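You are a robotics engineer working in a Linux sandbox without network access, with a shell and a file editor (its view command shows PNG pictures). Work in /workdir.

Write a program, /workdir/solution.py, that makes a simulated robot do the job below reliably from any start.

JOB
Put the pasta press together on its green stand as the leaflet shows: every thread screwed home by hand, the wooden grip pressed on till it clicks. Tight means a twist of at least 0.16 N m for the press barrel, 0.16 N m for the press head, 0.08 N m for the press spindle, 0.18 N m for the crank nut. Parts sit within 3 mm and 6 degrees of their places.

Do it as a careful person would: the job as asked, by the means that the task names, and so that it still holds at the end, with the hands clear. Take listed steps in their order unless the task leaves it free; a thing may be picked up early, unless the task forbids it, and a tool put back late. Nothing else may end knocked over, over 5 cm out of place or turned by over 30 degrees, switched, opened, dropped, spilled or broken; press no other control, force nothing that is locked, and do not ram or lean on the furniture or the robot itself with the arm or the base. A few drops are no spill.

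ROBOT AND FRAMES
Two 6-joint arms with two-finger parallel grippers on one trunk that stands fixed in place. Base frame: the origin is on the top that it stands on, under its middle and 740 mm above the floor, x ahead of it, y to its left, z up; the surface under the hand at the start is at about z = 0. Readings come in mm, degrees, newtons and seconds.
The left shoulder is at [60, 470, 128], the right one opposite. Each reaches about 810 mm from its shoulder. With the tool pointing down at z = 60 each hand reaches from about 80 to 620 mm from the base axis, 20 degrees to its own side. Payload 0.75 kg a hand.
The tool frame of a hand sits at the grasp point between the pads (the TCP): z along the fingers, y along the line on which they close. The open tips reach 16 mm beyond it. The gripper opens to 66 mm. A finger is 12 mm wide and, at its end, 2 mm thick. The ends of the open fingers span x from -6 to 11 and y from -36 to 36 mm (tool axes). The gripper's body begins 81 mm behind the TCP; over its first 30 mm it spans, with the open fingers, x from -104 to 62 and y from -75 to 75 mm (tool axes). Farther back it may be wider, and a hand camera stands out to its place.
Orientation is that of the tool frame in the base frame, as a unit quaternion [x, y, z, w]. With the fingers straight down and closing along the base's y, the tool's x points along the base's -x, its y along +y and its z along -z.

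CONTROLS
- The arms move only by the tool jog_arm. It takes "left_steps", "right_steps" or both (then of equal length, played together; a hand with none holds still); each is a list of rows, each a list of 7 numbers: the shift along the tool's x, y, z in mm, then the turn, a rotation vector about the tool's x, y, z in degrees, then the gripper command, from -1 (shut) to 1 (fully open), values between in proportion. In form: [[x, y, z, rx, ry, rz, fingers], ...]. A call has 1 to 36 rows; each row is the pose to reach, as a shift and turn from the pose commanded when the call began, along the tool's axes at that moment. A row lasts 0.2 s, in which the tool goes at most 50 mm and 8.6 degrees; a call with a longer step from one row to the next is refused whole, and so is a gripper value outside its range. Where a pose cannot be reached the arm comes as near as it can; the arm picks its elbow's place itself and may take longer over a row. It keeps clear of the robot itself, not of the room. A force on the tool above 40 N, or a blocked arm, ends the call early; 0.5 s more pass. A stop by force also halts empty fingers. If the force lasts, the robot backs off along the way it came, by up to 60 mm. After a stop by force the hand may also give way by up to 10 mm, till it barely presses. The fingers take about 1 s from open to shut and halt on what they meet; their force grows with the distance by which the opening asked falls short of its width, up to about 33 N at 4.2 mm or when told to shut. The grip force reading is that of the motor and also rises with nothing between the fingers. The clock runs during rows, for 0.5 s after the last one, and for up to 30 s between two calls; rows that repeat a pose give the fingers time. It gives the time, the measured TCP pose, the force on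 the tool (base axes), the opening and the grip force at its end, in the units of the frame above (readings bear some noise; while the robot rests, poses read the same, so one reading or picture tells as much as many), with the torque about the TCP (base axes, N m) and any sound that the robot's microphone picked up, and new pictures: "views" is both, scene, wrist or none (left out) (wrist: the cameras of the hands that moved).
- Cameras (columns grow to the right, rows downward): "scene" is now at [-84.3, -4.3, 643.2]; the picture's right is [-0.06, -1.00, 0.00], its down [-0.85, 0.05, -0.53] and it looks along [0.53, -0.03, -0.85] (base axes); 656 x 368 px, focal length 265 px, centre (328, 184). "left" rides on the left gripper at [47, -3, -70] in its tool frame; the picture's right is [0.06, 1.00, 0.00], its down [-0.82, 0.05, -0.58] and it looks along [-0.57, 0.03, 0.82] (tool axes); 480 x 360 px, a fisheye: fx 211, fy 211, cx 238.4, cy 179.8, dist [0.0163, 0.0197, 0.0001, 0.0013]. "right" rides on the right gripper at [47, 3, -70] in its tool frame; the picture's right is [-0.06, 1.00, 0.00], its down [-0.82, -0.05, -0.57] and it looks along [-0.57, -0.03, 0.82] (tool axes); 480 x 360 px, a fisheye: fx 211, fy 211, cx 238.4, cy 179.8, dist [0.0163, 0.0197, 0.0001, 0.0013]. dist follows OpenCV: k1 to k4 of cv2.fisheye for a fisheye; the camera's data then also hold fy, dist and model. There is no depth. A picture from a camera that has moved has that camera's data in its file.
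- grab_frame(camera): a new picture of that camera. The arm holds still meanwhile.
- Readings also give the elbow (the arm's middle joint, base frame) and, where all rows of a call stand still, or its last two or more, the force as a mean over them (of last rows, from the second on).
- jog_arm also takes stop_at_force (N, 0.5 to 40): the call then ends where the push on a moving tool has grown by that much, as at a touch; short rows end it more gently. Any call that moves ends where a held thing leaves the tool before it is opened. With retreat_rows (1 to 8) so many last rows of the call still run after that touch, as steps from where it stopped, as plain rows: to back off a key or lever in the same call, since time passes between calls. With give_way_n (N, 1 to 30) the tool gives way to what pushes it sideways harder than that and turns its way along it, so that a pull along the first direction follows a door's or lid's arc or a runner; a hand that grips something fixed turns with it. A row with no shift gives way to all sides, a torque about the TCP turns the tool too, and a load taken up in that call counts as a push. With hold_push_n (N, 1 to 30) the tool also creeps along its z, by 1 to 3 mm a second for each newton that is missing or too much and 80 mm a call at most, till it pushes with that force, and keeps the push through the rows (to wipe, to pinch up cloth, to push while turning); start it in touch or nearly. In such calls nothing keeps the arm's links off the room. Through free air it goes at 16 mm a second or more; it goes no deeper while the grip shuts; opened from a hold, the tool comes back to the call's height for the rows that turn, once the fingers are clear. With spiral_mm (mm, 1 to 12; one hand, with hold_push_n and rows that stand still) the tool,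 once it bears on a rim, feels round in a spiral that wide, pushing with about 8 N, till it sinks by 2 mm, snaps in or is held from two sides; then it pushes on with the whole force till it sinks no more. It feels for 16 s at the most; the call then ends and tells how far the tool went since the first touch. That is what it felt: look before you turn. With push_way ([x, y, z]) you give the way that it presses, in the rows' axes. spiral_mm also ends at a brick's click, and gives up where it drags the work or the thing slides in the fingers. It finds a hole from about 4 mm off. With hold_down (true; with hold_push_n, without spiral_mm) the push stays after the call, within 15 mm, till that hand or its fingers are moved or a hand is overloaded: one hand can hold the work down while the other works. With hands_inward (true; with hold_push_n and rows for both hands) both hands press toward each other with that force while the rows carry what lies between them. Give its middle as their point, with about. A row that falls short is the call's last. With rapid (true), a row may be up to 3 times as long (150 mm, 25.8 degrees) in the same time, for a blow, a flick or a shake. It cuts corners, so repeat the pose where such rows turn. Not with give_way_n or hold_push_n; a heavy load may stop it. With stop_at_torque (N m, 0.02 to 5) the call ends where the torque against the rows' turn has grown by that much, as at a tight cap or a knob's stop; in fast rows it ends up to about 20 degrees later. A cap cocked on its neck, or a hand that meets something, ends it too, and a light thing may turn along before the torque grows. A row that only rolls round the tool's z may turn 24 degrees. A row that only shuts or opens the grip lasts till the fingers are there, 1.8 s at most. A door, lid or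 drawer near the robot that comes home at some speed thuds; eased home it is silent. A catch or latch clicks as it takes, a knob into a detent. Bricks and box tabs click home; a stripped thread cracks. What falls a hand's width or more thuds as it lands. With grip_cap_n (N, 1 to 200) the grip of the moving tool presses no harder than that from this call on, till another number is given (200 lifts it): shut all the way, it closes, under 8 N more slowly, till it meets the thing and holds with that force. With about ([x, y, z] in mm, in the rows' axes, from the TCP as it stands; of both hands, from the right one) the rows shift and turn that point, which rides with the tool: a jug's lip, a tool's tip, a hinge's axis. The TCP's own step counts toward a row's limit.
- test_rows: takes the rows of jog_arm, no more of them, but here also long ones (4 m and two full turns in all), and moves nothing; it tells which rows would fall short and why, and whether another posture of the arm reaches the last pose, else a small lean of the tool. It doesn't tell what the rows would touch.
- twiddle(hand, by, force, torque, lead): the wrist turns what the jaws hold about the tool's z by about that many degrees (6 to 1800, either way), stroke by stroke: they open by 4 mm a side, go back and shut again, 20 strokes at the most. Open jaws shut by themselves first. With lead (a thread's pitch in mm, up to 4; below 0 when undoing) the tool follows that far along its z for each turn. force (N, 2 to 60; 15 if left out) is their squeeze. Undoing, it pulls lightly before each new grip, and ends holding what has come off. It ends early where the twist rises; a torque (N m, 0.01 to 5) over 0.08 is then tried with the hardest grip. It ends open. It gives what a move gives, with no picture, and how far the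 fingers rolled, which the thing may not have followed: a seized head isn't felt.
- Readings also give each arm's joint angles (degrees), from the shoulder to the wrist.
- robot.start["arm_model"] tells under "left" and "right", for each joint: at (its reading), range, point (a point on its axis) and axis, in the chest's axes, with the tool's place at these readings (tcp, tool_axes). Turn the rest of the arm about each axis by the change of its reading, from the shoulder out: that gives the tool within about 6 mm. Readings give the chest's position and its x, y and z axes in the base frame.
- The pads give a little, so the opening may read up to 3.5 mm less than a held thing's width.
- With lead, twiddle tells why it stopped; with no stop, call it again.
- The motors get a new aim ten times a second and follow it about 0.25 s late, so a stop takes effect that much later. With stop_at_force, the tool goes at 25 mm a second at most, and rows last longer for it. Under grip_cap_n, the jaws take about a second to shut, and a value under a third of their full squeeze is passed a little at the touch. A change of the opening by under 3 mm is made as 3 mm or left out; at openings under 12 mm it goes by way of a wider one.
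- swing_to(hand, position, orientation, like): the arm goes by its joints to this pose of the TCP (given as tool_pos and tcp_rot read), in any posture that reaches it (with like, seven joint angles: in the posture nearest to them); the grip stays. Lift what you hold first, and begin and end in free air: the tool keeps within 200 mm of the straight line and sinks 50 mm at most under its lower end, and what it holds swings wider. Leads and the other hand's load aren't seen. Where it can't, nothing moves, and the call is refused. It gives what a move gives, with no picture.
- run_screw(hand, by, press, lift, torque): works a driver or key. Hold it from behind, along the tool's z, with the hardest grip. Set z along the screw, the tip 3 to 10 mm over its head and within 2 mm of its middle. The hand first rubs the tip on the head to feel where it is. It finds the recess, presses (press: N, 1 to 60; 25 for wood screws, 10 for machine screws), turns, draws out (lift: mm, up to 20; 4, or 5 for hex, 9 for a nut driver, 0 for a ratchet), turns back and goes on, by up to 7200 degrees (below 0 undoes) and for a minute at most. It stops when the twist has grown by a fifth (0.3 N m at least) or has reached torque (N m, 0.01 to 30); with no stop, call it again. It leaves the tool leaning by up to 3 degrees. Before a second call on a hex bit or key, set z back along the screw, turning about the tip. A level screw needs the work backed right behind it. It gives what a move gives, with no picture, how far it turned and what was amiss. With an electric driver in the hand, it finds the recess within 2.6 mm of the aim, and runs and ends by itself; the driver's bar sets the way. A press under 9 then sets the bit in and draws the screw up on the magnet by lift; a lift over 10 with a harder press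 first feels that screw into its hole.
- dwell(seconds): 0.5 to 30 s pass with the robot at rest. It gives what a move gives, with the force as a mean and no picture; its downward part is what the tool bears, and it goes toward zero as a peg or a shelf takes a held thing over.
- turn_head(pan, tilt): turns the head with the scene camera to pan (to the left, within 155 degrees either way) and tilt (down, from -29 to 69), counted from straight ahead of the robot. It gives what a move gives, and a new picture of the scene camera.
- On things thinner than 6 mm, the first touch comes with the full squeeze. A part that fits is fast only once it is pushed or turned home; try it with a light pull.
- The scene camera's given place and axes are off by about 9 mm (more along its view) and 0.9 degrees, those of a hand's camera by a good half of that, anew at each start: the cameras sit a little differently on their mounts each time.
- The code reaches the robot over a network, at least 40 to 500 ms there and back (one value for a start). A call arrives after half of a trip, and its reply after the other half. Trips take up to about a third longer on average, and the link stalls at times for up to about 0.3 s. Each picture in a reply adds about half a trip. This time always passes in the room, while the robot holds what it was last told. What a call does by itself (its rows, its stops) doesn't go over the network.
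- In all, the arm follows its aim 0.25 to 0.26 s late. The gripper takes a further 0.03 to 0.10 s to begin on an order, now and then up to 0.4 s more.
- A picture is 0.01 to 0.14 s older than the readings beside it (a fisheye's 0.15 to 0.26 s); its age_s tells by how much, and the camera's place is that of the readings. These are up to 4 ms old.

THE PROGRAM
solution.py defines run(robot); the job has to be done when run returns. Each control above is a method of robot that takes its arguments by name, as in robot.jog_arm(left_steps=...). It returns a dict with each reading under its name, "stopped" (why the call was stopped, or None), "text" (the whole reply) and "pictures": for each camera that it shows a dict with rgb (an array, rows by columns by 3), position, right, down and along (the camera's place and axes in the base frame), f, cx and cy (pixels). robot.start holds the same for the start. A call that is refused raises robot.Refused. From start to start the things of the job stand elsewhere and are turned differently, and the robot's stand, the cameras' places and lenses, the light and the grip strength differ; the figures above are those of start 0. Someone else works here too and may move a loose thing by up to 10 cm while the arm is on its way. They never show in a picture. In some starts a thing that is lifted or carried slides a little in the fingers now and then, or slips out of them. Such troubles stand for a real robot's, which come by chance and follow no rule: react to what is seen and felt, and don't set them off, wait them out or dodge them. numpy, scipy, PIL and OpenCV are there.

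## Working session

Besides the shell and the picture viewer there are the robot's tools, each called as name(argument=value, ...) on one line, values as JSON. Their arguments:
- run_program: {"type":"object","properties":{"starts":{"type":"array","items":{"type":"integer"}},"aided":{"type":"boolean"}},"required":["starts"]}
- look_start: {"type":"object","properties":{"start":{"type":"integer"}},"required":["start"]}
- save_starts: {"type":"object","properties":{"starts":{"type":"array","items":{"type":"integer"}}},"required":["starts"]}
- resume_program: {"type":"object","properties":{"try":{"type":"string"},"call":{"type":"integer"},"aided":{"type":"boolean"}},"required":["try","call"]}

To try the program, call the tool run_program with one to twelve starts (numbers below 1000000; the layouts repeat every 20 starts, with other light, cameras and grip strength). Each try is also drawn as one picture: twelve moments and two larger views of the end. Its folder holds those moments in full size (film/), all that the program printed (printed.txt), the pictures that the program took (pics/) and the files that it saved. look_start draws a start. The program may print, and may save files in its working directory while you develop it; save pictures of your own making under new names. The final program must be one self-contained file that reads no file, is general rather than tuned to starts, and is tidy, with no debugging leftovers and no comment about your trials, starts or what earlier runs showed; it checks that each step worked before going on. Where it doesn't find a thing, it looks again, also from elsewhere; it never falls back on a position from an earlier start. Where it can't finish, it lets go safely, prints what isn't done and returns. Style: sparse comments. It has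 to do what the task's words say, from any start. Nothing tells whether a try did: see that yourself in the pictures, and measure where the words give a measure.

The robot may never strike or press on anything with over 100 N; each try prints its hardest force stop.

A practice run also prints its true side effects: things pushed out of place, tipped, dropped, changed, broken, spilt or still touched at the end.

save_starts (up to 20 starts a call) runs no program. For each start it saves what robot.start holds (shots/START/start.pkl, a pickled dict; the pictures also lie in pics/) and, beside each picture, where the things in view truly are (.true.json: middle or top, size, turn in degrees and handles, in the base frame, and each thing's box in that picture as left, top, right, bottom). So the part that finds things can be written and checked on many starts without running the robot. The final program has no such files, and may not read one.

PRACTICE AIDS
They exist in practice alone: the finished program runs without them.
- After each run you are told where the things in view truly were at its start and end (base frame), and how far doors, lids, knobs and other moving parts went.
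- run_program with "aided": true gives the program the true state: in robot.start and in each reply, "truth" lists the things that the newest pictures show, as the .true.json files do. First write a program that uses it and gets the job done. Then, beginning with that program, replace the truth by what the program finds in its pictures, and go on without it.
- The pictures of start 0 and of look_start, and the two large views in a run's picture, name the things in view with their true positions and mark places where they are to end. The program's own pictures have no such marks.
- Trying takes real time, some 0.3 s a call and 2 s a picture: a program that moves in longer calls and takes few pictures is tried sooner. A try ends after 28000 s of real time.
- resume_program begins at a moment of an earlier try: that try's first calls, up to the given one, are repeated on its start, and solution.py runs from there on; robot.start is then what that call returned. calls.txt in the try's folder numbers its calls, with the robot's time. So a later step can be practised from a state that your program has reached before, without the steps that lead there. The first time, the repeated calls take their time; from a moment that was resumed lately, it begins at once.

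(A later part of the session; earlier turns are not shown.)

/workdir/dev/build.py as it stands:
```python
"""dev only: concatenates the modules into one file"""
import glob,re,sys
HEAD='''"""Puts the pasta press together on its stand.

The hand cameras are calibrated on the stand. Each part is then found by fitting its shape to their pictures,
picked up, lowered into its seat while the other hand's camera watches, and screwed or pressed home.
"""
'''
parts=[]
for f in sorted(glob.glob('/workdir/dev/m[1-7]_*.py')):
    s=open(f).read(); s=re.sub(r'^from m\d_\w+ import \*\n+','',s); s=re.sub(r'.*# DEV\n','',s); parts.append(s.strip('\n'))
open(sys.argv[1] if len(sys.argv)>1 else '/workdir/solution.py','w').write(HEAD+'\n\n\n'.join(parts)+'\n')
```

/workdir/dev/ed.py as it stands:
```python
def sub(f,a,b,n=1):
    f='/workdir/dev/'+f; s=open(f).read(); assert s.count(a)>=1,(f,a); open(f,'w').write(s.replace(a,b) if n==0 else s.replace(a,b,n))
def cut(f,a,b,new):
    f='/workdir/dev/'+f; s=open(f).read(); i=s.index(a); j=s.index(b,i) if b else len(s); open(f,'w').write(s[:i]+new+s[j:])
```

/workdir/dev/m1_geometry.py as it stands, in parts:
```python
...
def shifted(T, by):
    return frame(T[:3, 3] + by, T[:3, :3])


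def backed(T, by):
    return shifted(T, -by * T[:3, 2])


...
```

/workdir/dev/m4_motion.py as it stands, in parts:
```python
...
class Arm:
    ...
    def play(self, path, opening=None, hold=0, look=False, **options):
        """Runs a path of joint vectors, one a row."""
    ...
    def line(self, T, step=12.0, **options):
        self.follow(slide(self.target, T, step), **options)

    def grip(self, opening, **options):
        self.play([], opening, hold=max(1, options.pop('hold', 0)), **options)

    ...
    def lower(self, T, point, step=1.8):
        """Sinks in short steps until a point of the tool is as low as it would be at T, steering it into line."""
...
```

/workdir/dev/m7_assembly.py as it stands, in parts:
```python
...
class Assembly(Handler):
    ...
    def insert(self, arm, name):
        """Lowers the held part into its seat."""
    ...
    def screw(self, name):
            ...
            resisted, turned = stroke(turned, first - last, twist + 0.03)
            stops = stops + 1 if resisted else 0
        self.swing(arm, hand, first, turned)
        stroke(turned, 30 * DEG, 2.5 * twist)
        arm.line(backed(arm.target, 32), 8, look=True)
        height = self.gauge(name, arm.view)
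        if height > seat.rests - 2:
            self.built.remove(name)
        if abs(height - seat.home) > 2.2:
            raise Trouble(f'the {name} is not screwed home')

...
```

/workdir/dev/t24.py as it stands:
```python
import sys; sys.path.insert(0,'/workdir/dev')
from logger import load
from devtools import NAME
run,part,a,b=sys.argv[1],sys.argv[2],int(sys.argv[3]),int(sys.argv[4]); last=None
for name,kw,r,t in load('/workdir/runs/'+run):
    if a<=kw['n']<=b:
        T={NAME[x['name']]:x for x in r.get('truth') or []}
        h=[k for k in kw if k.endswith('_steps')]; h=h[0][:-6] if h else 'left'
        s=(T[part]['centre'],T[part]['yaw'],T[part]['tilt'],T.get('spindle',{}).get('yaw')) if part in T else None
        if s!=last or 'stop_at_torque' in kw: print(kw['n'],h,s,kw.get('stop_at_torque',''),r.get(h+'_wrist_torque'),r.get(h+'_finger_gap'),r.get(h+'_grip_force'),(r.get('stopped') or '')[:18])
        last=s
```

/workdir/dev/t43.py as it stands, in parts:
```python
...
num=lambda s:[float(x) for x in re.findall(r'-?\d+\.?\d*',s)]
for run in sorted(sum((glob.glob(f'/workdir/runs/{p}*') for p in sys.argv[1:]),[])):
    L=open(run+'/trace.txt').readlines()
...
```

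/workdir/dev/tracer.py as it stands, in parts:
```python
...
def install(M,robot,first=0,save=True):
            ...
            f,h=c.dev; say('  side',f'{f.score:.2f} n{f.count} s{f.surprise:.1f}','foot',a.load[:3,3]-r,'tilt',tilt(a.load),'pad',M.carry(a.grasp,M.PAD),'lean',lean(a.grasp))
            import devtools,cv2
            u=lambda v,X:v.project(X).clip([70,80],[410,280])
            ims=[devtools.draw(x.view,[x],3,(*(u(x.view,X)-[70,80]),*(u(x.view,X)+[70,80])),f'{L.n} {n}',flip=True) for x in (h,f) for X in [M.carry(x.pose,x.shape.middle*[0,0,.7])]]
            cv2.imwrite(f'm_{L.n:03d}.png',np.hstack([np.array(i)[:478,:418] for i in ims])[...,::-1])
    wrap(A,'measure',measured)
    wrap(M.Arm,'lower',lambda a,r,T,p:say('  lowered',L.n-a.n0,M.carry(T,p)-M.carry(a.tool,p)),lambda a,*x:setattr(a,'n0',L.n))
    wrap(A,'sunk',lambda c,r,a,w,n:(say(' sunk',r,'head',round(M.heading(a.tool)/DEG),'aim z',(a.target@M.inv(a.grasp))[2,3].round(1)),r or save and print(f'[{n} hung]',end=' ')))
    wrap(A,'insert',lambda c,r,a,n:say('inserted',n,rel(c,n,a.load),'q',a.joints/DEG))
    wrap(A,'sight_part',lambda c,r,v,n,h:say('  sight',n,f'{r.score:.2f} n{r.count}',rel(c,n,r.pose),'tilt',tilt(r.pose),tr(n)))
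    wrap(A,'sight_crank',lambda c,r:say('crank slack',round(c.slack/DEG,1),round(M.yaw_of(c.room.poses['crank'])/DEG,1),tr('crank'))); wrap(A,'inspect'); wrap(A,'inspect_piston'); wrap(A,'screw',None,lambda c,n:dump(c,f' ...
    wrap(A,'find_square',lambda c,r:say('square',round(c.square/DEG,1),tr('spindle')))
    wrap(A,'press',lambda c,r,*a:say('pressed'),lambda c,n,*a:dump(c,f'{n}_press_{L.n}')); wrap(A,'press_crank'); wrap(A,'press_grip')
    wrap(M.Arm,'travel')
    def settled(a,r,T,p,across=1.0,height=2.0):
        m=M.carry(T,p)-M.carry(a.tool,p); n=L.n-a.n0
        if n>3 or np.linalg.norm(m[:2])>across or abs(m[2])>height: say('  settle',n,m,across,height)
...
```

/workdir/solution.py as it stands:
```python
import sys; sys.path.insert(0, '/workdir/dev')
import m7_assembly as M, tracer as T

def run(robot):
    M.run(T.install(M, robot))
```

run_program(starts=[152,153,154,155,156,157,158,159,160,161,162,163], aided=true)

```text
start 152: the program ran to its end; ended at 1383 s after 575 calls; force stops 0; side effects: none; picture: runs/055_start152/film.png
truly, at the start (base frame, mm): spaghetti die middle [425.0, 201.0, 8.0], turned 12.0 degrees; blue piston middle [431.0, 76.0, 31.0], turned 0.0 degrees; press crank middle [310.0, -228.0, 17.0], turned -79.0 degrees; press barrel middle [360.0, 354.0, 27.0], turned 71.0 degrees; press head middle [154.0, 35.0, 17.0], turned 176.0 degrees; press spindle middle [168.0, 212.0, 13.0], turned 126.0 degrees; crank nut middle [482.0, -41.0, 7.0], turned 66.0 degrees; wooden crank grip middle [222.0, -112.0, 12.0], turned -63.0 degrees; spindle holder middle [370.0, -70.0, 16.0], turned -90.0 degrees; pasta press leaflet middle [615.0, 62.0, 133.0], turned -89.0 degrees
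truly, at the end (base frame, mm): press crank middle [312.0, 46.0, 246.0], turned -71.0 degrees; press barrel middle [300.0, 80.0, 136.0], turned -15.0 degrees; press head middle [300.0, 80.0, 194.0], turned -164.0 degrees; press spindle middle [300.0, 80.0, 212.0], turned -70.0 degrees; crank nut middle [300.0, 80.0, 248.0], turned 43.0 degrees; wooden crank grip middle [325.0, 8.0, 267.0], turned -107.0 degrees; spindle holder middle [370.0, -70.0, 16.0], turned -90.0 degrees
[piston hung] [403 refit: the nut is not where it was] [406 refit: the nut is not where it was] [grip hung] The pasta press is put together.

start 153: the program ran to its end; ended at 1186 s after 546 calls; force stops 0; side effects: none; picture: runs/055_start153/film.png
truly, at the start (base frame, mm): spaghetti die middle [315.0, 231.0, 8.0], turned 102.0 degrees; blue piston middle [413.0, 117.0, 31.0], turned -52.0 degrees; press crank middle [268.0, -269.0, 17.0], turned -172.0 degrees; press barrel middle [428.0, 1.0, 27.0], turned -59.0 degrees; press head middle [184.0, 26.0, 17.0], turned 180.0 degrees; press spindle middle [442.0, -109.0, 13.0], turned 144.0 degrees; crank nut middle [455.0, -289.0, 7.0], turned 5.0 degrees; wooden crank grip middle [124.0, -93.0, 12.0], turned -2.0 degrees; spindle holder middle [370.0, -170.0, 16.0], turned -90.0 degrees; pasta press leaflet middle [608.0, -39.0, 133.0], turned -92.0 degrees
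truly, at the end (base frame, mm): press crank middle [298.0, 16.0, 246.0], turned 93.0 degrees; press barrel middle [300.0, -20.0, 136.0], turned -1.0 degrees; press head middle [300.0, -20.0, 194.0], turned -152.0 degrees; press spindle middle [300.0, -20.0, 212.0], turned 4.0 degrees; crank nut middle [300.0, -20.0, 248.0], turned 57.0 degrees; wooden crank grip middle [295.0, 56.0, 267.0], turned -160.0 degrees; spindle holder middle [370.0, -170.0, 16.0], turned -90.0 degrees
[25 refit: the die is not where it was] [piston hung] [crank hung] The pasta press is put together.

start 154: the program ran to its end; ended at 1623 s after 671 calls; force stops 0; side effects: none; picture: runs/055_start154/film.png
truly, at the start (base frame, mm): spaghetti die middle [244.0, 242.0, 8.0], turned -169.0 degrees; blue piston middle [65.0, 61.0, 31.0], turned -93.0 degrees; press crank middle [146.0, -40.0, 17.0], turned 145.0 degrees; press barrel middle [248.0, 325.0, 27.0], turned 180.0 degrees; press head middle [349.0, 221.0, 17.0], turned -87.0 degrees; press spindle middle [166.0, 66.0, 13.0], turned -147.0 degrees; crank nut middle [402.0, -187.0, 7.0], turned 160.0 degrees; wooden crank grip middle [424.0, -240.0, 12.0], turned -1.0 degrees; spindle holder middle [370.0, -120.0, 16.0], turned -90.0 degrees; pasta press leaflet middle [605.0, 61.0, 133.0], turned -89.0 degrees
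truly, at the end (base frame, mm): press crank middle [309.0, 65.0, 246.0], turned 75.0 degrees; press barrel middle [300.0, 30.0, 136.0], turned -10.0 degrees; press head middle [300.0, 30.0, 194.0], turned -84.0 degrees; press spindle middle [300.0, 30.0, 212.0], turned -14.0 degrees; crank nut middle [300.0, 30.0, 248.0], turned 93.0 degrees; wooden crank grip middle [319.0, 103.0, 267.0], turned -121.0 degrees; spindle holder middle [370.0, -120.0, 16.0], turned -90.0 degrees
[piston hung] [175 play: the head has slid far in the fingers] [176 play: the head slipped out of the fingers] [183 found head t0] [396 screw: the spindle is not screwed home] [crank hung] [nut hung] [584 screw: the nut is not screwed home] [grip hung] [grip hung] [grip hung] The pasta press is put together.

start 155: the program ran to its end; ended at 1518 s after 620 calls; force stops 0; side effects: none; picture: runs/055_start155/film.png
truly, at the start (base frame, mm): spaghetti die middle [430.0, 111.0, 8.0], turned 112.0 degrees; blue piston middle [118.0, 223.0, 31.0], turned -95.0 degrees; press crank middle [134.0, -123.0, 17.0], turned 54.0 degrees; press barrel middle [349.0, 445.0, 27.0], turned 103.0 degrees; press head middle [153.0, 82.0, 17.0], turned 153.0 degrees; press spindle middle [237.0, 304.0, 13.0], turned -76.0 degrees; crank nut middle [41.0, 88.0, 7.0], turned -79.0 degrees; wooden crank grip middle [405.0, -219.0, 12.0], turned -5.0 degrees; spindle holder middle [370.0, -20.0, 16.0], turned -90.0 degrees; pasta press leaflet middle [578.0, 133.0, 133.0], turned -92.0 degrees
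truly, at the end (base frame, mm): press crank middle [331.0, 111.0, 246.0], turned -32.0 degrees; press barrel middle [300.0, 130.0, 136.0], turned -103.0 degrees; press head middle [300.0, 130.0, 194.0], turned 158.0 degrees; press spindle middle [300.0, 130.0, 212.0], turned 59.0 degrees; crank nut middle [300.0, 130.0, 248.0], turned 54.0 degrees; wooden crank grip middle [364.0, 90.0, 267.0], turned -109.0 degrees
[piston hung] [239 refit: the spindle is not where it was] [246 found spindle t90] [270 play: the spindle slipped out of the fingers] [278 found spindle t90] [grip hung] [grip hung] [grip hung] The pasta press is put together.

start 156: the program ran to its end; ended at 1460 s after 597 calls; force stops 0; side effects: none; picture: runs/055_start156/film.png
truly, at the start (base frame, mm): spaghetti die middle [185.0, 126.0, 8.0], turned -51.0 degrees; blue piston middle [334.0, 158.0, 31.0], turned 129.0 degrees; press crank middle [103.0, -225.0, 17.0], turned -76.0 degrees; press barrel middle [135.0, -50.0, 27.0], turned 119.0 degrees; press head middle [273.0, 233.0, 17.0], turned 2.0 degrees; press spindle middle [247.0, -257.0, 13.0], turned -157.0 degrees; crank nut middle [442.0, -32.0, 7.0], turned -48.0 degrees; wooden crank grip middle [235.0, -166.0, 12.0], turned 165.0 degrees; spindle holder middle [370.0, -170.0, 16.0], turned -90.0 degrees; pasta press leaflet middle [600.0, -120.0, 133.0], turned -94.0 degrees
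truly, at the end (base frame, mm): press crank middle [307.0, -56.0, 246.0], turned -79.0 degrees; press barrel middle [300.0, -20.0, 136.0], turned 22.0 degrees; press head middle [300.0, -20.0, 194.0], turned 29.0 degrees; press spindle middle [300.0, -20.0, 212.0], turned 12.0 degrees; crank nut middle [300.0, -20.0, 248.0], turned -136.0 degrees; wooden crank grip middle [315.0, -94.0, 267.0], turned -116.0 degrees; spindle holder middle [370.0, -170.0, 16.0], turned -90.0 degrees
[25 refit: the die is not where it was] [29 refit: the die is not where it was] [piston hung] [crank hung] [grip hung] The pasta press is put together.

start 157: the program ran to its end; ended at 1234 s after 556 calls; force stops 0; side effects: none; picture: runs/055_start157/film.png
truly, at the start (base frame, mm): spaghetti die middle [126.0, -28.0, 8.0], turned 75.0 degrees; blue piston middle [217.0, 324.0, 31.0], turned -149.0 degrees; press crank middle [213.0, -205.0, 17.0], turned -76.0 degrees; press barrel middle [340.0, 248.0, 27.0], turned -142.0 degrees; press head middle [105.0, 156.0, 17.0], turned -30.0 degrees; press spindle middle [263.0, -355.0, 13.0], turned 143.0 degrees; crank nut middle [185.0, -11.0, 7.0], turned 69.0 degrees; wooden crank grip middle [407.0, -294.0, 12.0], turned 169.0 degrees; pasta press leaflet middle [541.0, 85.0, 133.0], turned -91.0 degrees; spindle holder middle [370.0, -120.0, 16.0], turned -90.0 degrees
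truly, at the end (base frame, mm): press crank middle [330.0, 10.0, 246.0], turned -34.0 degrees; press barrel middle [300.0, 30.0, 136.0], turned -16.0 degrees; press head middle [300.0, 30.0, 194.0], turned -42.0 degrees; press spindle middle [300.0, 30.0, 212.0], turned 58.0 degrees; crank nut middle [300.0, 30.0, 248.0], turned 22.0 degrees; wooden crank grip middle [363.0, -12.0, 267.0], turned -121.0 degrees; spindle holder middle [370.0, -120.0, 16.0], turned -90.0 degrees
[376 refit: the nut is not where it was] [nut hung] The pasta press is put together.

start 158: the program ran to its end; ended at 1520 s after 644 calls; force stops 0; side effects: none; picture: runs/055_start158/film.png
truly, at the start (base frame, mm): spaghetti die middle [292.0, 173.0, 8.0], turned -112.0 degrees; blue piston middle [151.0, 231.0, 31.0], turned -161.0 degrees; press crank middle [221.0, 79.0, 17.0], turned 155.0 degrees; press barrel middle [289.0, 284.0, 27.0], turned 17.0 degrees; press head middle [241.0, -23.0, 17.0], turned 117.0 degrees; press spindle middle [261.0, -297.0, 13.0], turned -6.0 degrees; crank nut middle [365.0, 139.0, 7.0], turned -134.0 degrees; wooden crank grip middle [495.0, -172.0, 12.0], turned 175.0 degrees; spindle holder middle [420.0, -170.0, 16.0], turned -90.0 degrees; pasta press leaflet middle [646.0, -60.0, 133.0], turned -87.0 degrees
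truly, at the end (base frame, mm): press crank middle [359.0, 15.0, 246.0], turned 76.0 degrees; press barrel middle [350.0, -20.0, 136.0], turned -15.0 degrees; press head middle [350.0, -20.0, 194.0], turned 92.0 degrees; press spindle middle [350.0, -20.0, 212.0], turned 77.0 degrees; crank nut middle [350.0, -20.0, 248.0], turned -67.0 degrees; wooden crank grip middle [368.0, 54.0, 267.0], turned -140.0 degrees; spindle holder middle [420.0, -170.0, 16.0], turned -90.0 degrees
[136 refit: the piston is not where it was] [139 refit: the piston is not where it was] [head hung] [spindle hung] [crank hung] [nut hung] [592 refit: the grip is not where it was] The pasta press is put together.

start 159: the program ran to its end; ended at 1422 s after 622 calls; force stops 0; side effects: none; picture: runs/055_start159/film.png
truly, at the start (base frame, mm): spaghetti die middle [278.0, 111.0, 8.0], turned 75.0 degrees; blue piston middle [193.0, -75.0, 31.0], turned -20.0 degrees; press crank middle [465.0, 22.0, 17.0], turned 112.0 degrees; press barrel middle [431.0, 154.0, 27.0], turned -76.0 degrees; press head middle [158.0, 153.0, 17.0], turned -108.0 degrees; press spindle middle [426.0, -98.0, 12.0], turned -19.0 degrees; crank nut middle [234.0, -308.0, 7.0], turned 57.0 degrees; wooden crank grip middle [216.0, -153.0, 12.0], turned 68.0 degrees; spindle holder middle [420.0, -170.0, 16.0], turned -90.0 degrees; pasta press leaflet middle [623.0, 25.0, 133.0], turned -93.0 degrees
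truly, at the end (base frame, mm): press crank middle [375.0, 6.0, 246.0], turned 46.0 degrees; press barrel middle [350.0, -20.0, 136.0], turned -97.0 degrees; press head middle [350.0, -20.0, 194.0], turned -129.0 degrees; press spindle middle [350.0, -20.0, 212.0], turned -44.0 degrees; crank nut middle [350.0, -20.0, 248.0], turned -39.0 degrees; wooden crank grip middle [403.0, 35.0, 267.0], turned 92.0 degrees; spindle holder middle [421.0, -171.0, 16.0], turned -91.0 degrees
[45 play: the die slipped out of the fingers] [52 found die t3] [piston hung] [spindle hung] [crank hung] [grip hung] The pasta press is put together.

start 160: the program ran to its end; ended at 1470 s after 635 calls; force stops 0; side effects: none; picture: runs/055_start160/film.png
truly, at the start (base frame, mm): spaghetti die middle [434.0, 326.0, 8.0], turned 26.0 degrees; blue piston middle [279.0, 239.0, 31.0], turned -145.0 degrees; press crank middle [485.0, -53.0, 17.0], turned -72.0 degrees; press barrel middle [202.0, 147.0, 27.0], turned 4.0 degrees; press head middle [200.0, -122.0, 17.0], turned 103.0 degrees; press spindle middle [467.0, 89.0, 13.0], turned -24.0 degrees; crank nut middle [429.0, -314.0, 7.0], turned 126.0 degrees; wooden crank grip middle [187.0, -266.0, 12.0], turned 170.0 degrees; spindle holder middle [420.0, -170.0, 16.0], turned -90.0 degrees; pasta press leaflet middle [641.0, -103.0, 133.0], turned -88.0 degrees
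truly, at the end (base frame, mm): press crank middle [382.0, -2.0, 246.0], turned 30.0 degrees; press barrel middle [350.0, -20.0, 136.0], turned 32.0 degrees; press head middle [350.0, -20.0, 194.0], turned 87.0 degrees; press spindle middle [350.0, -20.0, 212.0], turned 30.0 degrees; crank nut middle [350.0, -20.0, 248.0], turned 100.0 degrees; wooden crank grip middle [416.0, 18.0, 267.0], turned -115.0 degrees; spindle holder middle [420.0, -170.0, 16.0], turned -90.0 degrees
[64 play: the barrel slipped out of the fingers] [71 found barrel t94] [196 refit: the head is not where it was] [crank hung] [nut hung] [grip hung] The pasta press is put together.

start 161: the program ran to its end; ended at 1352 s after 576 calls; force stops 0; side effects: none; picture: runs/055_start161/film.png
truly, at the start (base frame, mm): spaghetti die middle [367.0, 308.0, 8.0], turned 45.0 degrees; blue piston middle [239.0, -33.0, 31.0], turned -123.0 degrees; press crank middle [97.0, -129.0, 17.0], turned -97.0 degrees; press barrel middle [486.0, 39.0, 27.0], turned -167.0 degrees; press head middle [226.0, 132.0, 17.0], turned 117.0 degrees; press spindle middle [219.0, -219.0, 13.0], turned 117.0 degrees; crank nut middle [520.0, -179.0, 7.0], turned -18.0 degrees; wooden crank grip middle [291.0, -210.0, 12.0], turned 73.0 degrees; spindle holder middle [420.0, -70.0, 16.0], turned -90.0 degrees; pasta press leaflet middle [664.0, -10.0, 133.0], turned -90.0 degrees
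truly, at the end (base frame, mm): press crank middle [378.0, 57.0, 246.0], turned -40.0 degrees; press barrel middle [350.0, 80.0, 136.0], turned 1.0 degrees; press head middle [350.0, 80.0, 194.0], turned 113.0 degrees; press spindle middle [350.0, 80.0, 212.0], turned 51.0 degrees; crank nut middle [350.0, 80.0, 248.0], turned -45.0 degrees; wooden crank grip middle [408.0, 32.0, 267.0], turned -130.0 degrees
[crank hung] [nut hung] [grip hung] The pasta press is put together.

start 162: the program ran to its end; ended at 1512 s after 573 calls; force stops 0; side effects: none; picture: runs/055_start162/film.png
truly, at the start (base frame, mm): spaghetti die middle [334.0, -194.0, 8.0], turned 149.0 degrees; blue piston middle [387.0, 290.0, 31.0], turned -100.0 degrees; press crank middle [139.0, -44.0, 17.0], turned 32.0 degrees; press barrel middle [413.0, 133.0, 27.0], turned -166.0 degrees; press head middle [133.0, 230.0, 17.0], turned 157.0 degrees; press spindle middle [293.0, 156.0, 13.0], turned 58.0 degrees; crank nut middle [537.0, -203.0, 7.0], turned 82.0 degrees; wooden crank grip middle [115.0, -127.0, 12.0], turned -92.0 degrees; spindle holder middle [420.0, -170.0, 16.0], turned -90.0 degrees; pasta press leaflet middle [612.0, 80.0, 133.0], turned -83.0 degrees
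truly, at the end (base frame, mm): press crank middle [381.0, 0.0, 246.0], turned 32.0 degrees; press barrel middle [350.0, -20.0, 136.0], turned 3.0 degrees; press head middle [350.0, -20.0, 194.0], turned -76.0 degrees; press spindle middle [350.0, -20.0, 212.0], turned -57.0 degrees; crank nut middle [350.0, -20.0, 248.0], turned 71.0 degrees; wooden crank grip middle [414.0, 21.0, 267.0], turned -122.0 degrees; spindle holder middle [420.0, -170.0, 16.0], turned -90.0 degrees
[piston hung] [crank hung] [nut hung] [grip hung] The pasta press is put together.

start 163: the program ran to its end; ended at 1317 s after 600 calls; force stops 0; side effects: none; picture: runs/055_start163/film.png
truly, at the start (base frame, mm): spaghetti die middle [101.0, 27.0, 8.0], turned 102.0 degrees; blue piston middle [245.0, 131.0, 31.0], turned 92.0 degrees; press crank middle [396.0, -296.0, 17.0], turned -37.0 degrees; press barrel middle [381.0, 187.0, 27.0], turned 4.0 degrees; press head middle [237.0, 216.0, 17.0], turned 19.0 degrees; press spindle middle [325.0, -161.0, 13.0], turned 159.0 degrees; crank nut middle [449.0, 56.0, 7.0], turned -21.0 degrees; wooden crank grip middle [225.0, 44.0, 12.0], turned 55.0 degrees; spindle holder middle [420.0, -120.0, 16.0], turned -90.0 degrees; pasta press leaflet middle [580.0, -43.0, 133.0], turned -90.0 degrees
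truly, at the end (base frame, mm): press crank middle [355.0, -6.0, 246.0], turned -82.0 degrees; press barrel middle [350.0, 30.0, 136.0], turned 19.0 degrees; press head middle [350.0, 30.0, 194.0], turned -24.0 degrees; press spindle middle [350.0, 30.0, 212.0], turned 98.0 degrees; crank nut middle [350.0, 30.0, 248.0], turned 100.0 degrees; wooden crank grip middle [360.0, -45.0, 267.0], turned 41.0 degrees; spindle holder middle [420.0, -120.0, 16.0], turned -90.0 degrees
[84 play: the barrel has slid far in the fingers] [85 play: the barrel slipped out of the fingers] [92 found barrel t93] [crank hung] The pasta press is put together.
```

```bash
cd /workdir; python3 dev/build.py dev/old/solution_055.py; cat dev/turns.py | head -30; for r in runs/055*; do python3 dev/turns.py $(basename $r); done 2>&1 | cut -c1-220; grep -h "  text" runs/055*/trace.txt | cut -d' ' -f3- | cut -c1-70 | sort | uniq -c
```

```text
"""dev only: true turn of each thread between engagement and the end, relative to its parent"""
import sys,glob,re; sys.path.insert(0,'/workdir/dev')
from logger import load
from devtools import NAME
PAR={'barrel':None,'head':'barrel','spindle':'head','nut':'spindle'}; EXP={'barrel':180,'head':0,'spindle':180,'nut':0}
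def check(run):
    tr=open(run+'/trace.txt').read().split('\n'); out=[]
    hist={}; T={}
    for name,kw,r,t in load(run):
        for x in r.get('truth') or []: T[NAME[x['name']]]=x; hist.setdefault(NAME[x['name']],[]).append((kw['n'],x['yaw'],x['centre'][2]))
    def at(p,n,after=False):
        h=hist[p]; c=[x for x in h if x[0]<=n]; return c[-1][1]
    for p in PAR:
        n0=[int(l.split()[0]) for l in tr if f' strokes {p} ' in l]
        if not n0: continue
        n0=n0[0]; rel=lambda n: at(p,n)-(at(PAR[p],n) if PAR[p] else 0)
        nd=[int(l.split()[0]) for l in tr if f' DONE {p} ' in l]
        w=lambda a:(a+180)%360-180
        S=[re.search(r'Tz (\S+)',l).group(1)+'*'*('stopped' in l) for l in tr if ' stroke ' in l and nd and n0<int(l.split()[0])<=nd[0]][-4:]
        out.append(f"{p} {w(rel(nd[0])-rel(n0)-EXP[p]) if nd else 0:.0f}/{w(rel(9999)-rel(n0)-EXP[p]):.0f} ({' '.join(S)})")
    print(run[-12:],' | '.join(out))
for a in sys.argv[1:]:
    for run in sorted(glob.glob(f'/workdir/runs/{a}*')): check(run)
055_start152 barrel 1/1 (0.05 -0.23* -0.32* -0.3*) | head 0/0 (0.07 -0.3* -0.36* -0.06*) | spindle 3/0 (0.04 -0.19* -0.2* -0.18*) | nut -9/-9 (0.25 -0.24* -0.18* -0.11*)
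055_start153 barrel -2/-2 (0.11 -0.3* -0.35* -0.08*) | head 0/0 (0.12 -0.34* -0.38* -0.1*) | spindle 1/-1 (0.09 -0.14* -0.21* -0.16*) | nut -10/-10 (0.2 -0.15* -0.02* 0.13)
055_start154 barrel 0/0 (0.11 -0.31* -0.21* 0.06*) | head -1/-1 (0.04 -0.34* -0.2* -0.07*) | spindle 0/0 (-0.12* -0.19* -0.2* -0.21*) | nut -9/-9 (0.05* -0.21* -0.2* 0.35)
055_start155 barrel 0/0 (0.04 -0.24* -0.06* -0.05*) | head 0/0 (0.07 -0.36* -0.32* -0.04*) | spindle 0/0 (0.06 -0.12* -0.16* -0.19*) | nut -1/0 (0.05 -0.08* -0.18* 0.38)
055_start156 barrel -1/-1 (0.08 -0.25* -0.24* -0.13*) | head 2/0 (0.09 -0.33* -0.36* -0.36*) | spindle 0/1 (0.06 -0.2* -0.25* -0.19*) | nut -59/-59 (0.12 -0.1* -0.21* -0.17*)
055_start157 barrel 0/0 (0.06 -0.22* -0.35* -0.02*) | head 0/0 (0.08 -0.22* -0.34* -0.25*) | spindle 1/0 (0.08 -0.14* -0.16* -0.21*) | nut -27/-27 (0.12 -0.16* -0.03* 0.01*)
055_start158 barrel 1/1 (0.07 -0.28* -0.05* -0.11*) | head -15/-15 (0.31 -0.33* -0.1* 0.01*) | spindle 0/0 (0.12 -0.2* -0.23* -0.18*) | nut -29/-29 (0.12 -0.24* -0.17* 0.36)
055_start159 barrel 1/1 (0.04 -0.29* -0.39* -0.15*) | head 4/0 (0.07 -0.33* -0.34* -0.32*) | spindle 3/2 (0.1 -0.22* -0.17* -0.18*) | nut 0/0 (0.09 -0.07* -0.13* 0.08)
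055_start160 barrel 1/1 (0.12 -0.27* -0.31* -0.04*) | head -15/-15 (0.24 -0.34* -0.33* -0.06*) | spindle 0/0 (0.06 -0.18* -0.18* -0.2*) | nut -11/-11 (0.31 -0.13* -0.15* 0.06)
055_start161 barrel -1/-1 (0.05 -0.24* -0.32* 0.05*) | head 1/1 (0.09 -0.32* -0.03* -0.02*) | spindle -3/-3 (0.04 -0.09* -0.2* -0.18*) | nut 5/5 (-0.02 -0.22* -0.19* 0.21)
055_start162 barrel 0/0 (0.09 -0.27* -0.01* -0.07*) | head -1/-1 (0.07 -0.31* -0.32* -0.27*) | spindle 1/-1 (0.11 -0.18* -0.2* -0.19*) | nut -10/-10 (0.11 -0.1* -0.19* 0.06*)
055_start163 barrel 0/0 (0.08 -0.22* -0.31* -0.2*) | head 0/0 (0.08 -0.3* -0.32* -0.12*) | spindle 5/0 (0.07 -0.15* -0.2* -0.19*) | nut 0/0 (0.13 -0.02* -0.25* -0.24*)
     12   text heard: snap
```

```bash
cd /workdir; f=runs/055_start154/trace.txt; awk '($1>=322 && $1<=420) || ($1>=570 && $1<=605)' $f | grep -v "  seat\|settle" | cut -c1-150 | tail -50; for x in 152:403 156:25 158:136; do n=${x#*:}; awk -v n=$n '$1>=n-1 && $1<=n+8' runs/055_start${x%:*}/trace.txt | grep "pick\|confirm" | cut -c1-140; python3 dev/t24.py 055_start${x%:*} $(awk -v n=$n '$1==n && /confirm/{print $4}' runs/055_start${x%:*}/trace.txt) $((n-3)) $((n+8)) | cut -c1-60; done
```

```text
322 804s   stroke -122 pad [292.9  25.  252.4] Tz 0.08 F [-4.5  3.7 -1.4] gap 24.0 
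326 818s   stroke -123 pad [293.7  26.4 249.4] Tz 0.05 F [-4.5  4.1 -0.1] gap 24.0 
330 831s   stroke -123 pad [294.2  26.6 247.3] Tz 0.06 F [-5.6  4.8  0.1] gap 24.0 
334 843s   stroke -123 pad [293.2  25.3 244.3] Tz 0.05 F [-4.3  4.9  0.6] gap 24.0 
338 857s   stroke -123 pad [293.6  25.8 241.6] Tz 0.06 F [-5.3  5.3  0.2] gap 24.0 
344 872s   stroke -123 pad [294.1  26.5 238.1] Tz 0.09 F [-5.3  6.7  0.1] gap 24.0 
349 885s   stroke -123 pad [294.1  26.2 234.8] Tz 0.09 F [-6.6  6.1  0. ] gap 24.0 
354 899s   stroke -123 pad [293.7  25.8 232.1] Tz 0.07 F [-5.4  5.8 -0.1] gap 24.0 
358 911s   stroke -123 pad [294.4  26.5 228.5] Tz 0.04 F [-6.4  6.   0.2] gap 24.0 
362 923s   stroke -123 pad [294.3  26.5 225.7] Tz 0.04 F [-6.2  6.9  0.2] gap 24.0 
368 938s   stroke -123 pad [293.2  25.1 223.1] Tz 0.06 F [-5.4  4.   0.5] gap 24.0 
373 952s   stroke -123 pad [293.9  25.7 222.4] Tz 0.07 F [-7.9  8.  -0.9] gap 24.0 
377 966s   stroke -123 pad [293.5  25.6 219.1] Tz 0.1 F [-6.1  6.1  1.6] gap 24.0 
381 976s   stroke -38 pad [296.8  26.6 219.6] Tz -0.17 F [0.  0.3 0.4] gap 24.0 stopped in row 6 (left hand): the torque grew by the amount 
386 984s   stroke -15 pad [295.9  27.9 219.4] Tz -0.23 F [ 0.1  3.4 -0.2] gap 24.0 stopped in row 3 (left hand): the torque grew by the amount 
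394 994s   stroke -7 pad [296.   27.9 223.6] Tz -0.12 F [-0.6  3.   0.3] gap 24.2 stopped in row 3 (left hand): the torque grew by the amount 
396 998s   sight spindle 0.83 n65 [ -0.3  -0.2 167.6] tilt 0.5 true [300.0, 30.0, 212.0] y-14 t0
396 998s TROUBLE in screw : the spindle is not screwed home
398 1002s MOUNT spindle
399 1005s   sight spindle 0.86 n49 [ -0.2  -0.3 167.7] tilt 0.4 true [300.0, 30.0, 212.0] y-14 t0
399 1005s strokes spindle left [  20.    -2.3 -122.3]
404 1015s   stroke -4 pad [298.4  28.  219.4] Tz -0.19 F [-0.1  3.7 -3. ] gap 24.0 stopped in row 2 (left hand): the torque grew by the amount 
410 1023s   stroke -5 pad [297.9  27.7 219.3] Tz -0.2 F [-0.2  2.7 -5.1] gap 24.0 stopped in row 3 (left hand): the torque grew by the amount 
414 1028s   stroke -5 pad [297.9  27.7 218.9] Tz -0.21 F [-0.7  4.  -2. ] gap 24.0 stopped in row 3 (left hand): the torque grew by the amount 
416 1032s   sight spindle 0.76 n66 [ -0.2   0.2 168. ] tilt 0.3 true [300.0, 30.0, 212.0] y-14 t0
416 1032s DONE spindle true [300.0, 30.0, 212.0] y-14 t0
416 1032s MOUNT crank
420 1046s square -14.9 true [300.0, 30.0, 212.0] y-14 t0
420 1046s pick crank right [173.2 -62.8  -0.3] tilt 0.0 q [  63.6   23.4  105.2   38.    53.6 -105.8]
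573 1437s   stroke -14 pad [296.5  27.4 252.6] Tz -0.18 F [-1.3  3.5 -2. ] gap 23.2 stopped in row 3 (left hand): the torque grew by the amount 
578 1445s   stroke -18 pad [298.6  26.9 251.2] Tz -0.17 F [ 0.   3.7 -6. ] gap 23.2 stopped in row 5 (left hand): the torque grew by the amount 
582 1451s   stroke -23 pad [298.6  26.6 253.1] Tz 0.05 F [-0.2  2.  -1.2] gap 23.5 stopped in row 6 (left hand): the torque grew by the amount 
584 1455s   sight nut 0.90 n60 [ -0.2  -0.8 238.8] tilt 0.2 true [300.0, 30.0, 248.0] y93 t0
584 1455s TROUBLE in screw : the nut is not screwed home
586 1459s MOUNT nut
587 1462s   sight nut 0.90 n41 [ -0.6  -0.8 239.3] tilt 0.1 true [300.0, 30.0, 248.0] y93 t0
587 1462s strokes nut left [  20.    -2.3 -122.3]
592 1473s   stroke -21 pad [298.1  26.7 251.1] Tz -0.21 F [ 0.4  1.2 -4.5] gap 23.2 stopped in row 4 (left hand): the torque grew by the amount 
599 1483s   stroke -21 pad [293.2  28.7 251.8] Tz -0.2 F [-2.5  4.2 -0.5] gap 23.2 stopped in row 4 (left hand): the torque grew by the amount 
605 1492s   stroke -30 pad [294.5  28.1 252.3] Tz 0.35 F [ 2.  -9.   3.5] gap 24.5 
402 976s pick nut left [485.  -44.1  -0. ] tilt 0.0 q [ 46.6  54.8  46.6  17.3  53.  -35.7]
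403 982s   confirm nut 0.04 [0. 0. 0.]
403 982s   confirm nut 0.89 [-0.1  0.1  0.2]
405 984s pick nut left [488.2  19.5   0.4] tilt 0.0 q [47.2 43.9 65.8 -1.3 45.3  2.9]
406 987s   confirm nut 0.1 [0. 0. 0.]
406 987s   confirm nut 0.94 [-0.1  0.1  0.2]
408 990s pick nut left [488.7  36.6   0.6] tilt 0.0 q [45.8 48.3 54.9 -0.2 61.7  0.9]
409 992s   confirm nut 0.9 [-0.1 -0.1 -0.2]
410 995s   confirm nut 0.9 [0.  0.4 0.2]
25 106s   confirm die 0.04 [0. 0. 0.]
25 106s   confirm die 1.0 [ 0.2  0.4 -0.4]
27 109s pick die left [228.6 169.5  -0.9] tilt 0.0 q [ 65.5   4.5 129.  -15.1  35.2  47. ]
29 120s   confirm die 0.13 [0. 0. 0.]
29 120s   confirm die 0.96 [-0. -0.  0.]
31 122s pick die left [241.8 182.6   0.1] tilt 0.0 q [ 52.    3.8 129.6  15.9  35.7 -50. ]
32 126s   confirm die 0.95 [ 0.8  1.  -0.5]
33 128s   confirm die 0.98 [0.  0.  0.3]
136 341s   confirm piston 0.09 [0. 0. 0.]
136 341s   confirm piston 1.0 [ 0.1  0.1 -0.1]
138 345s pick piston left [127.7 293.   -0.9] tilt 0.0 q [  49.    -8.9  140.5   20.3   66.8 -142.1]
139 352s   confirm piston 0.09 [0. 0. 0.]
139 352s   confirm piston 1.0 [-0.1 -0.  -0.1]
141 354s pick piston left [119.6 328.4  -0.5] tilt 0.0 q [ 85.5 -12.2 143.8 -14.7  70.1 153.2]
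143 363s   confirm piston 1.0 [-0.5 -1.  -0.1]
144 366s   confirm piston 0.98 [ 0.3 -0.2  0.2]Traceback (most recent call last):
  File "/workdir/dev/t24.py", line 4, in <module>
    run,part,a,b=sys.argv[1],sys.argv[2],int(sys.argv[3]),int(sys.argv[4]); last=None
                                         ~~~^^^^^^^^^^^^^
ValueError: invalid literal for int() with base 10: 'nut'
Traceback (most recent call last):
  File "/workdir/dev/t24.py", line 4, in <module>
    run,part,a,b=sys.argv[1],sys.argv[2],int(sys.argv[3]),int(sys.argv[4]); last=None
                                         ~~~^^^^^^^^^^^^^
ValueError: invalid literal for int() with base 10: 'die'
Traceback (most recent call last):
  File "/workdir/dev/t24.py", line 4, in <module>
    run,part,a,b=sys.argv[1],sys.argv[2],int(sys.argv[3]),int(sys.argv[4]); last=None
                                         ~~~^^^^^^^^^^^^^
ValueError: invalid literal for int() with base 10: 'piston'
```

```bash
cd /workdir/dev; python3 - <<'EOF'
from ed import *
sub('m7_assembly.py',"if abs(height - seat.home) > 2.2:","if height > seat.home + 2.2:")
import glob,re
from collections import defaultdict,Counter
C=defaultdict(Counter)
for run in sorted(sum((glob.glob(f'/workdir/runs/{p}*') for p in ('049','050','054','055')),[])):
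    k=0
    for l in open(run+'/trace.txt'):
        if ' sunk ' in l: k+=1
        if ' inserted ' in l: C[l.split()[3]][k]+=1; k=0
        if 'TROUBLE' in l: k=0
for n,c in C.items(): print(n,sorted(c.items()))
EOF
for r in 154 155; do awk '/MOUNT grip/{p=1} p' ../runs/055_start$r/trace.txt | grep "side\|in hand\|sunk\|lowered\|slack" | cut -c1-165 | sed 's/  */ /g'; done
```

```text
die [(1, 32), (2, 3)]
barrel [(1, 33), (2, 3)]
piston [(1, 15), (2, 21)]
head [(1, 32), (2, 5)]
spindle [(1, 32), (2, 2)]
crank [(1, 9), (2, 22), (4, 1), (5, 1), (6, 1)]
nut [(1, 12), (2, 20), (4, 1)]
grip [(1, 10), (2, 21), (4, 2)]
608 1498s crank slack 0.0 73.8 true [310.0, 65.0, 246.0] y74 t0
617 1521s in hand grip 0.91 n106 s2.4 pad [ 5.5 -0.1 39.3] lean 55 foot [ 101.9 -343.8 55.7] tilt 83.5 F [ 2.7 2.8 -2.7] true [401.0, -240.0, 60.0] y62 t84
619 1533s in hand grip 0.89 n115 s1.6 pad [ 6.5 0. 41.1] lean 53 foot [ 0.4 -0.9 286.6] tilt 2.2 F [-2.5 -6.8 -3.7] true [322.0, 103.0, 312.0] y-118 t0
620 1533s side 0.73 n59 s1.4 foot [ 0.9 -1. 285.6] tilt 0.2 pad [ 5.7 -0.1 42.3] lean 55
622 1535s in hand grip 0.92 n112 s1.1 pad [ 6.3 0. 41.2] lean 53 foot [ 0.6 0.3 276.4] tilt 1.8 F [3. 7.9 2.3] true [322.0, 104.0, 301.0] y-118 t0
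623 1535s side 0.70 n58 s1.4 foot [ 0.9 0.5 275.6] tilt 0.1 pad [ 4.8 -0.2 42.2] lean 55
629 1543s lowered 6 [-0.3 0.9 0. ]
630 1545s in hand grip 0.90 n112 s1.3 pad [ 6.1 -0. 41.2] lean 54 foot [ -0.2 0.7 262. ] tilt 2.0 F [2.5 8.3 2.7] true [321.0, 104.0, 287.0] y-118 t0
631 1545s side 0.80 n59 s1.7 foot [ 0.2 0.7 261.2] tilt 0.3 pad [ 3.5 -0.2 42.2] lean 56
631 1545s sunk False head 50 aim z 257.3
633 1550s in hand grip 0.91 n112 s1.5 pad [ 5.4 -0.1 41.5] lean 54 foot [ -1. -0.4 261.3] tilt 1.1 F [0.8 3.2 1.1] true [320.0, 103.0, 287.0] y-118 t1
634 1550s side 0.78 n60 s1.3 foot [ -0.3 -0.4 260.7] tilt 0.3 pad [ 3.3 -0.3 42.3] lean 56
634 1550s sunk False head 50 aim z 254.3
635 1554s in hand grip 0.90 n113 s1.9 pad [ 5.7 -0.1 41.4] lean 54 foot [ -1.3 0.6 289.9] tilt 1.9 F [-2.8 -6.4 -3.6] true [320.0, 104.0, 315.0] y-117 t1
636 1554s side 0.85 n58 s1.0 foot [ -1.2 0.6 289.2] tilt 0.9 pad [ 6.1 -0.3 42.2] lean 55
638 1557s in hand grip 0.90 n114 s1.1 pad [ 6.4 -0.1 41.2] lean 53 foot [ 0.3 0.2 279.3] tilt 2.6 F [-0.7 0.7 1. ] true [321.0, 103.0, 304.0] y-118 t0
639 1557s side 0.75 n57 s1.5 foot [ 0.4 0.3 278.4] tilt 0.3 pad [ 4.9 -0.3 42.3] lean 55
647 1566s lowered 8 [-0.6 0.9 2.5]
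648 1569s in hand grip 0.93 n113 s1.2 pad [ 6. -0.1 41.3] lean 53 foot [ 1. 0.8 262.9] tilt 1.7 F [2.3 6.9 3.1] true [322.0, 104.0, 288.0] y-118 t0
649 1569s side 0.77 n58 s1.5 foot [ 1.5 1. 262.3] tilt 0.2 pad [ 3.6 -0.3 42.1] lean 55
649 1569s sunk False head 50 aim z 259.2
651 1574s in hand grip 0.90 n113 s1.4 pad [ 5.5 -0.1 41.4] lean 55 foot [ -1.4 -1. 259. ] tilt 0.5 F [1.1 3.8 0.1] true [320.0, 103.0, 284.0] y-118 t0
652 1574s side 0.80 n59 s1.3 foot [ -0.5 -0.6 258.3] tilt 0.6 pad [ 3.3 -0.3 42.2] lean 56
652 1574s sunk True head 50 aim z 256.1
669 1615s crank slack 0.5 74.3 true [309.0, 65.0, 246.0] y75 t0
544 1388s crank slack 0.0 -32.0 true [331.0, 111.0, 246.0] y-32 t0
553 1410s in hand grip 0.89 n109 s1.6 pad [ 3.2 -0.2 35.4] lean 55 foot [ 42.3 -306. 59.1] tilt 83.1 F [ 2.6 2.7 -2.1] true [382.0, -215.0, 62.0] y53 t84
555 1422s in hand grip 0.86 n111 s2.7 pad [ 3.4 -0.1 37.4] lean 54 foot [ -1.1 -2.1 284. ] tilt 0.5 F [-3. -5.9 -3.3] true [363.0, 89.0, 311.0] y-108 t0
556 1422s side 0.87 n57 s1.3 foot [ -1.6 -1.1 284.8] tilt 1.1 pad [ 2.1 -0.4 36.6] lean 56
561 1427s in hand grip 0.79 n116 s1.6 pad [ 3.6 -0.2 36.4] lean 58 foot [ 1.5 -2.9 277. ] tilt 2.6 F [-3. -6. -4.6] true [366.0, 90.0, 302.0] y-108 t1
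562 1427s side 0.79 n56 s1.1 foot [ 2.1 0.1 277.1] tilt 0.9 pad [ 2.3 -0.4 36.2] lean 56
574 1439s lowered 10 [-0.5 0.1 0.9]
575 1441s in hand grip 0.85 n111 s1.1 pad [ 3.3 -0.2 36.7] lean 58 foot [ 2.1 -2.4 262.9] tilt 1.5 F [3.5 7.2 4.9] true [366.0, 89.0, 289.0] y-108 t2
576 1441s side 0.93 n57 s0.9 foot [ 2.4 -0.4 262.7] tilt 1.1 pad [ 1.5 -0.3 36.7] lean 56
576 1441s sunk False head 62 aim z 251.9
580 1452s in hand grip 0.82 n104 s2.3 pad [ 1.7 -0.1 36.3] lean 50 foot [ 2.7 3.4 263.6] tilt 8.2 F [1. 3.5 5.3] true [364.0, 90.0, 290.0] y-107 t14
581 1452s side 0.83 n57 s1.4 foot [ 2.7 5.4 263.9] tilt 12.0 pad [ 1.7 -0.3 36.3] lean 46
581 1452s sunk False head 62 aim z 243.6
582 1456s in hand grip 0.85 n116 s1.2 pad [ 3.3 -0.1 36.3] lean 44 foot [ 4.5 1.9 307.1] tilt 15.3 F [-2. -4.6 -2.9] true [364.0, 87.0, 332.0] y-106 t16
583 1456s side 0.89 n58 s0.8 foot [ 4. 3.2 307.6] tilt 16.5 pad [ 4.2 -0.3 35.7] lean 43
585 1458s in hand grip 0.92 n122 s0.8 pad [ 4.6 -0.2 36.2] lean 41 foot [ 3.6 -1.4 277.3] tilt 2.1 F [-2.2 -4.4 -2.7] true [367.0, 89.0, 304.0] y-108 t1
586 1458s side 0.85 n53 s1.4 foot [ 3. -0.2 277.9] tilt 0.7 pad [ 2.6 -0.3 35.7] lean 43
597 1470s lowered 8 [ 0.7 -1.3 -0.2]
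598 1472s in hand grip 0.92 n122 s1.5 pad [ 4.4 -0.1 36.3] lean 41 foot [ 1.1 0.1 260.7] tilt 2.8 F [5. 9.3 6.2] true [365.0, 90.0, 287.0] y-108 t1
599 1472s side 0.93 n55 s1.5 foot [ 0.4 0.9 261. ] tilt 0.1 pad [ 1.8 -0.3 36.1] lean 44
599 1472s sunk False head 62 aim z 255.5
602 1480s in hand grip 0.90 n121 s1.7 pad [ 4.2 -0.2 36.5] lean 43 foot [ 0.3 -1.6 255.8] tilt 1.8 F [ 1.1 1.8 -0.9] true [364.0, 89.0, 282.0] y-108 t0
603 1480s side 0.86 n57 s1.4 foot [ -0.5 -0.7 256.1] tilt 0.7 pad [ 1.8 -0.3 36.4] lean 45
603 1480s sunk True head 61 aim z 249.2
618 1512s crank slack 0.0 -32.2 true [331.0, 111.0, 246.0] y-32 t0
```

```bash
cd /workdir; cat > dev/chaos2.py <<'EOF'
"""dev only: whole job, with own releases just over the seats"""
import sys; sys.path.insert(0, '/workdir/dev')
import m7_assembly as M, tracer as T
import numpy as np
def go(robot,chance=0.55):
    L=T.install(M,robot); rng=np.random.default_rng(int(abs(robot.start['left_tool_pos'][0])*1000+abs(robot.start['right_tool_pos'][1])*10)); lower=M.Arm.lower; done=set()
    def new(a,P,point,**k):
        name=a.held
        if name not in done:
            done.add(name)
            if rng.random()<(0.9 if name in('die','crank') else chance):
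                off=rng.normal(0,rng.choice([0.5,3,7]),3)*[1,1,0]; a.line(M.shifted(a.target,off),5); a.held=None; a.grip(min(66,a.width+14)); a.held=name
                L.say('DROP',name,off); print(f'<{name} {np.linalg.norm(off):.0f}>',end=' '); a.line(M.backed(a.target,25),8) if 0 else None
                a.held=None; a.line(M.backed(a.target,30),8); a.held=name
                return a.play([],0,hold=1)
        return lower(a,P,point,**k)
    M.Arm.lower=new
    M.run(L)
EOF
cat > solution.py <<'EOF'
import sys; sys.path.insert(0, '/workdir/dev')
import chaos2
def run(robot):
    chaos2.go(robot)
EOF
python3 -c "import solution"
```

```text
(no output)
```

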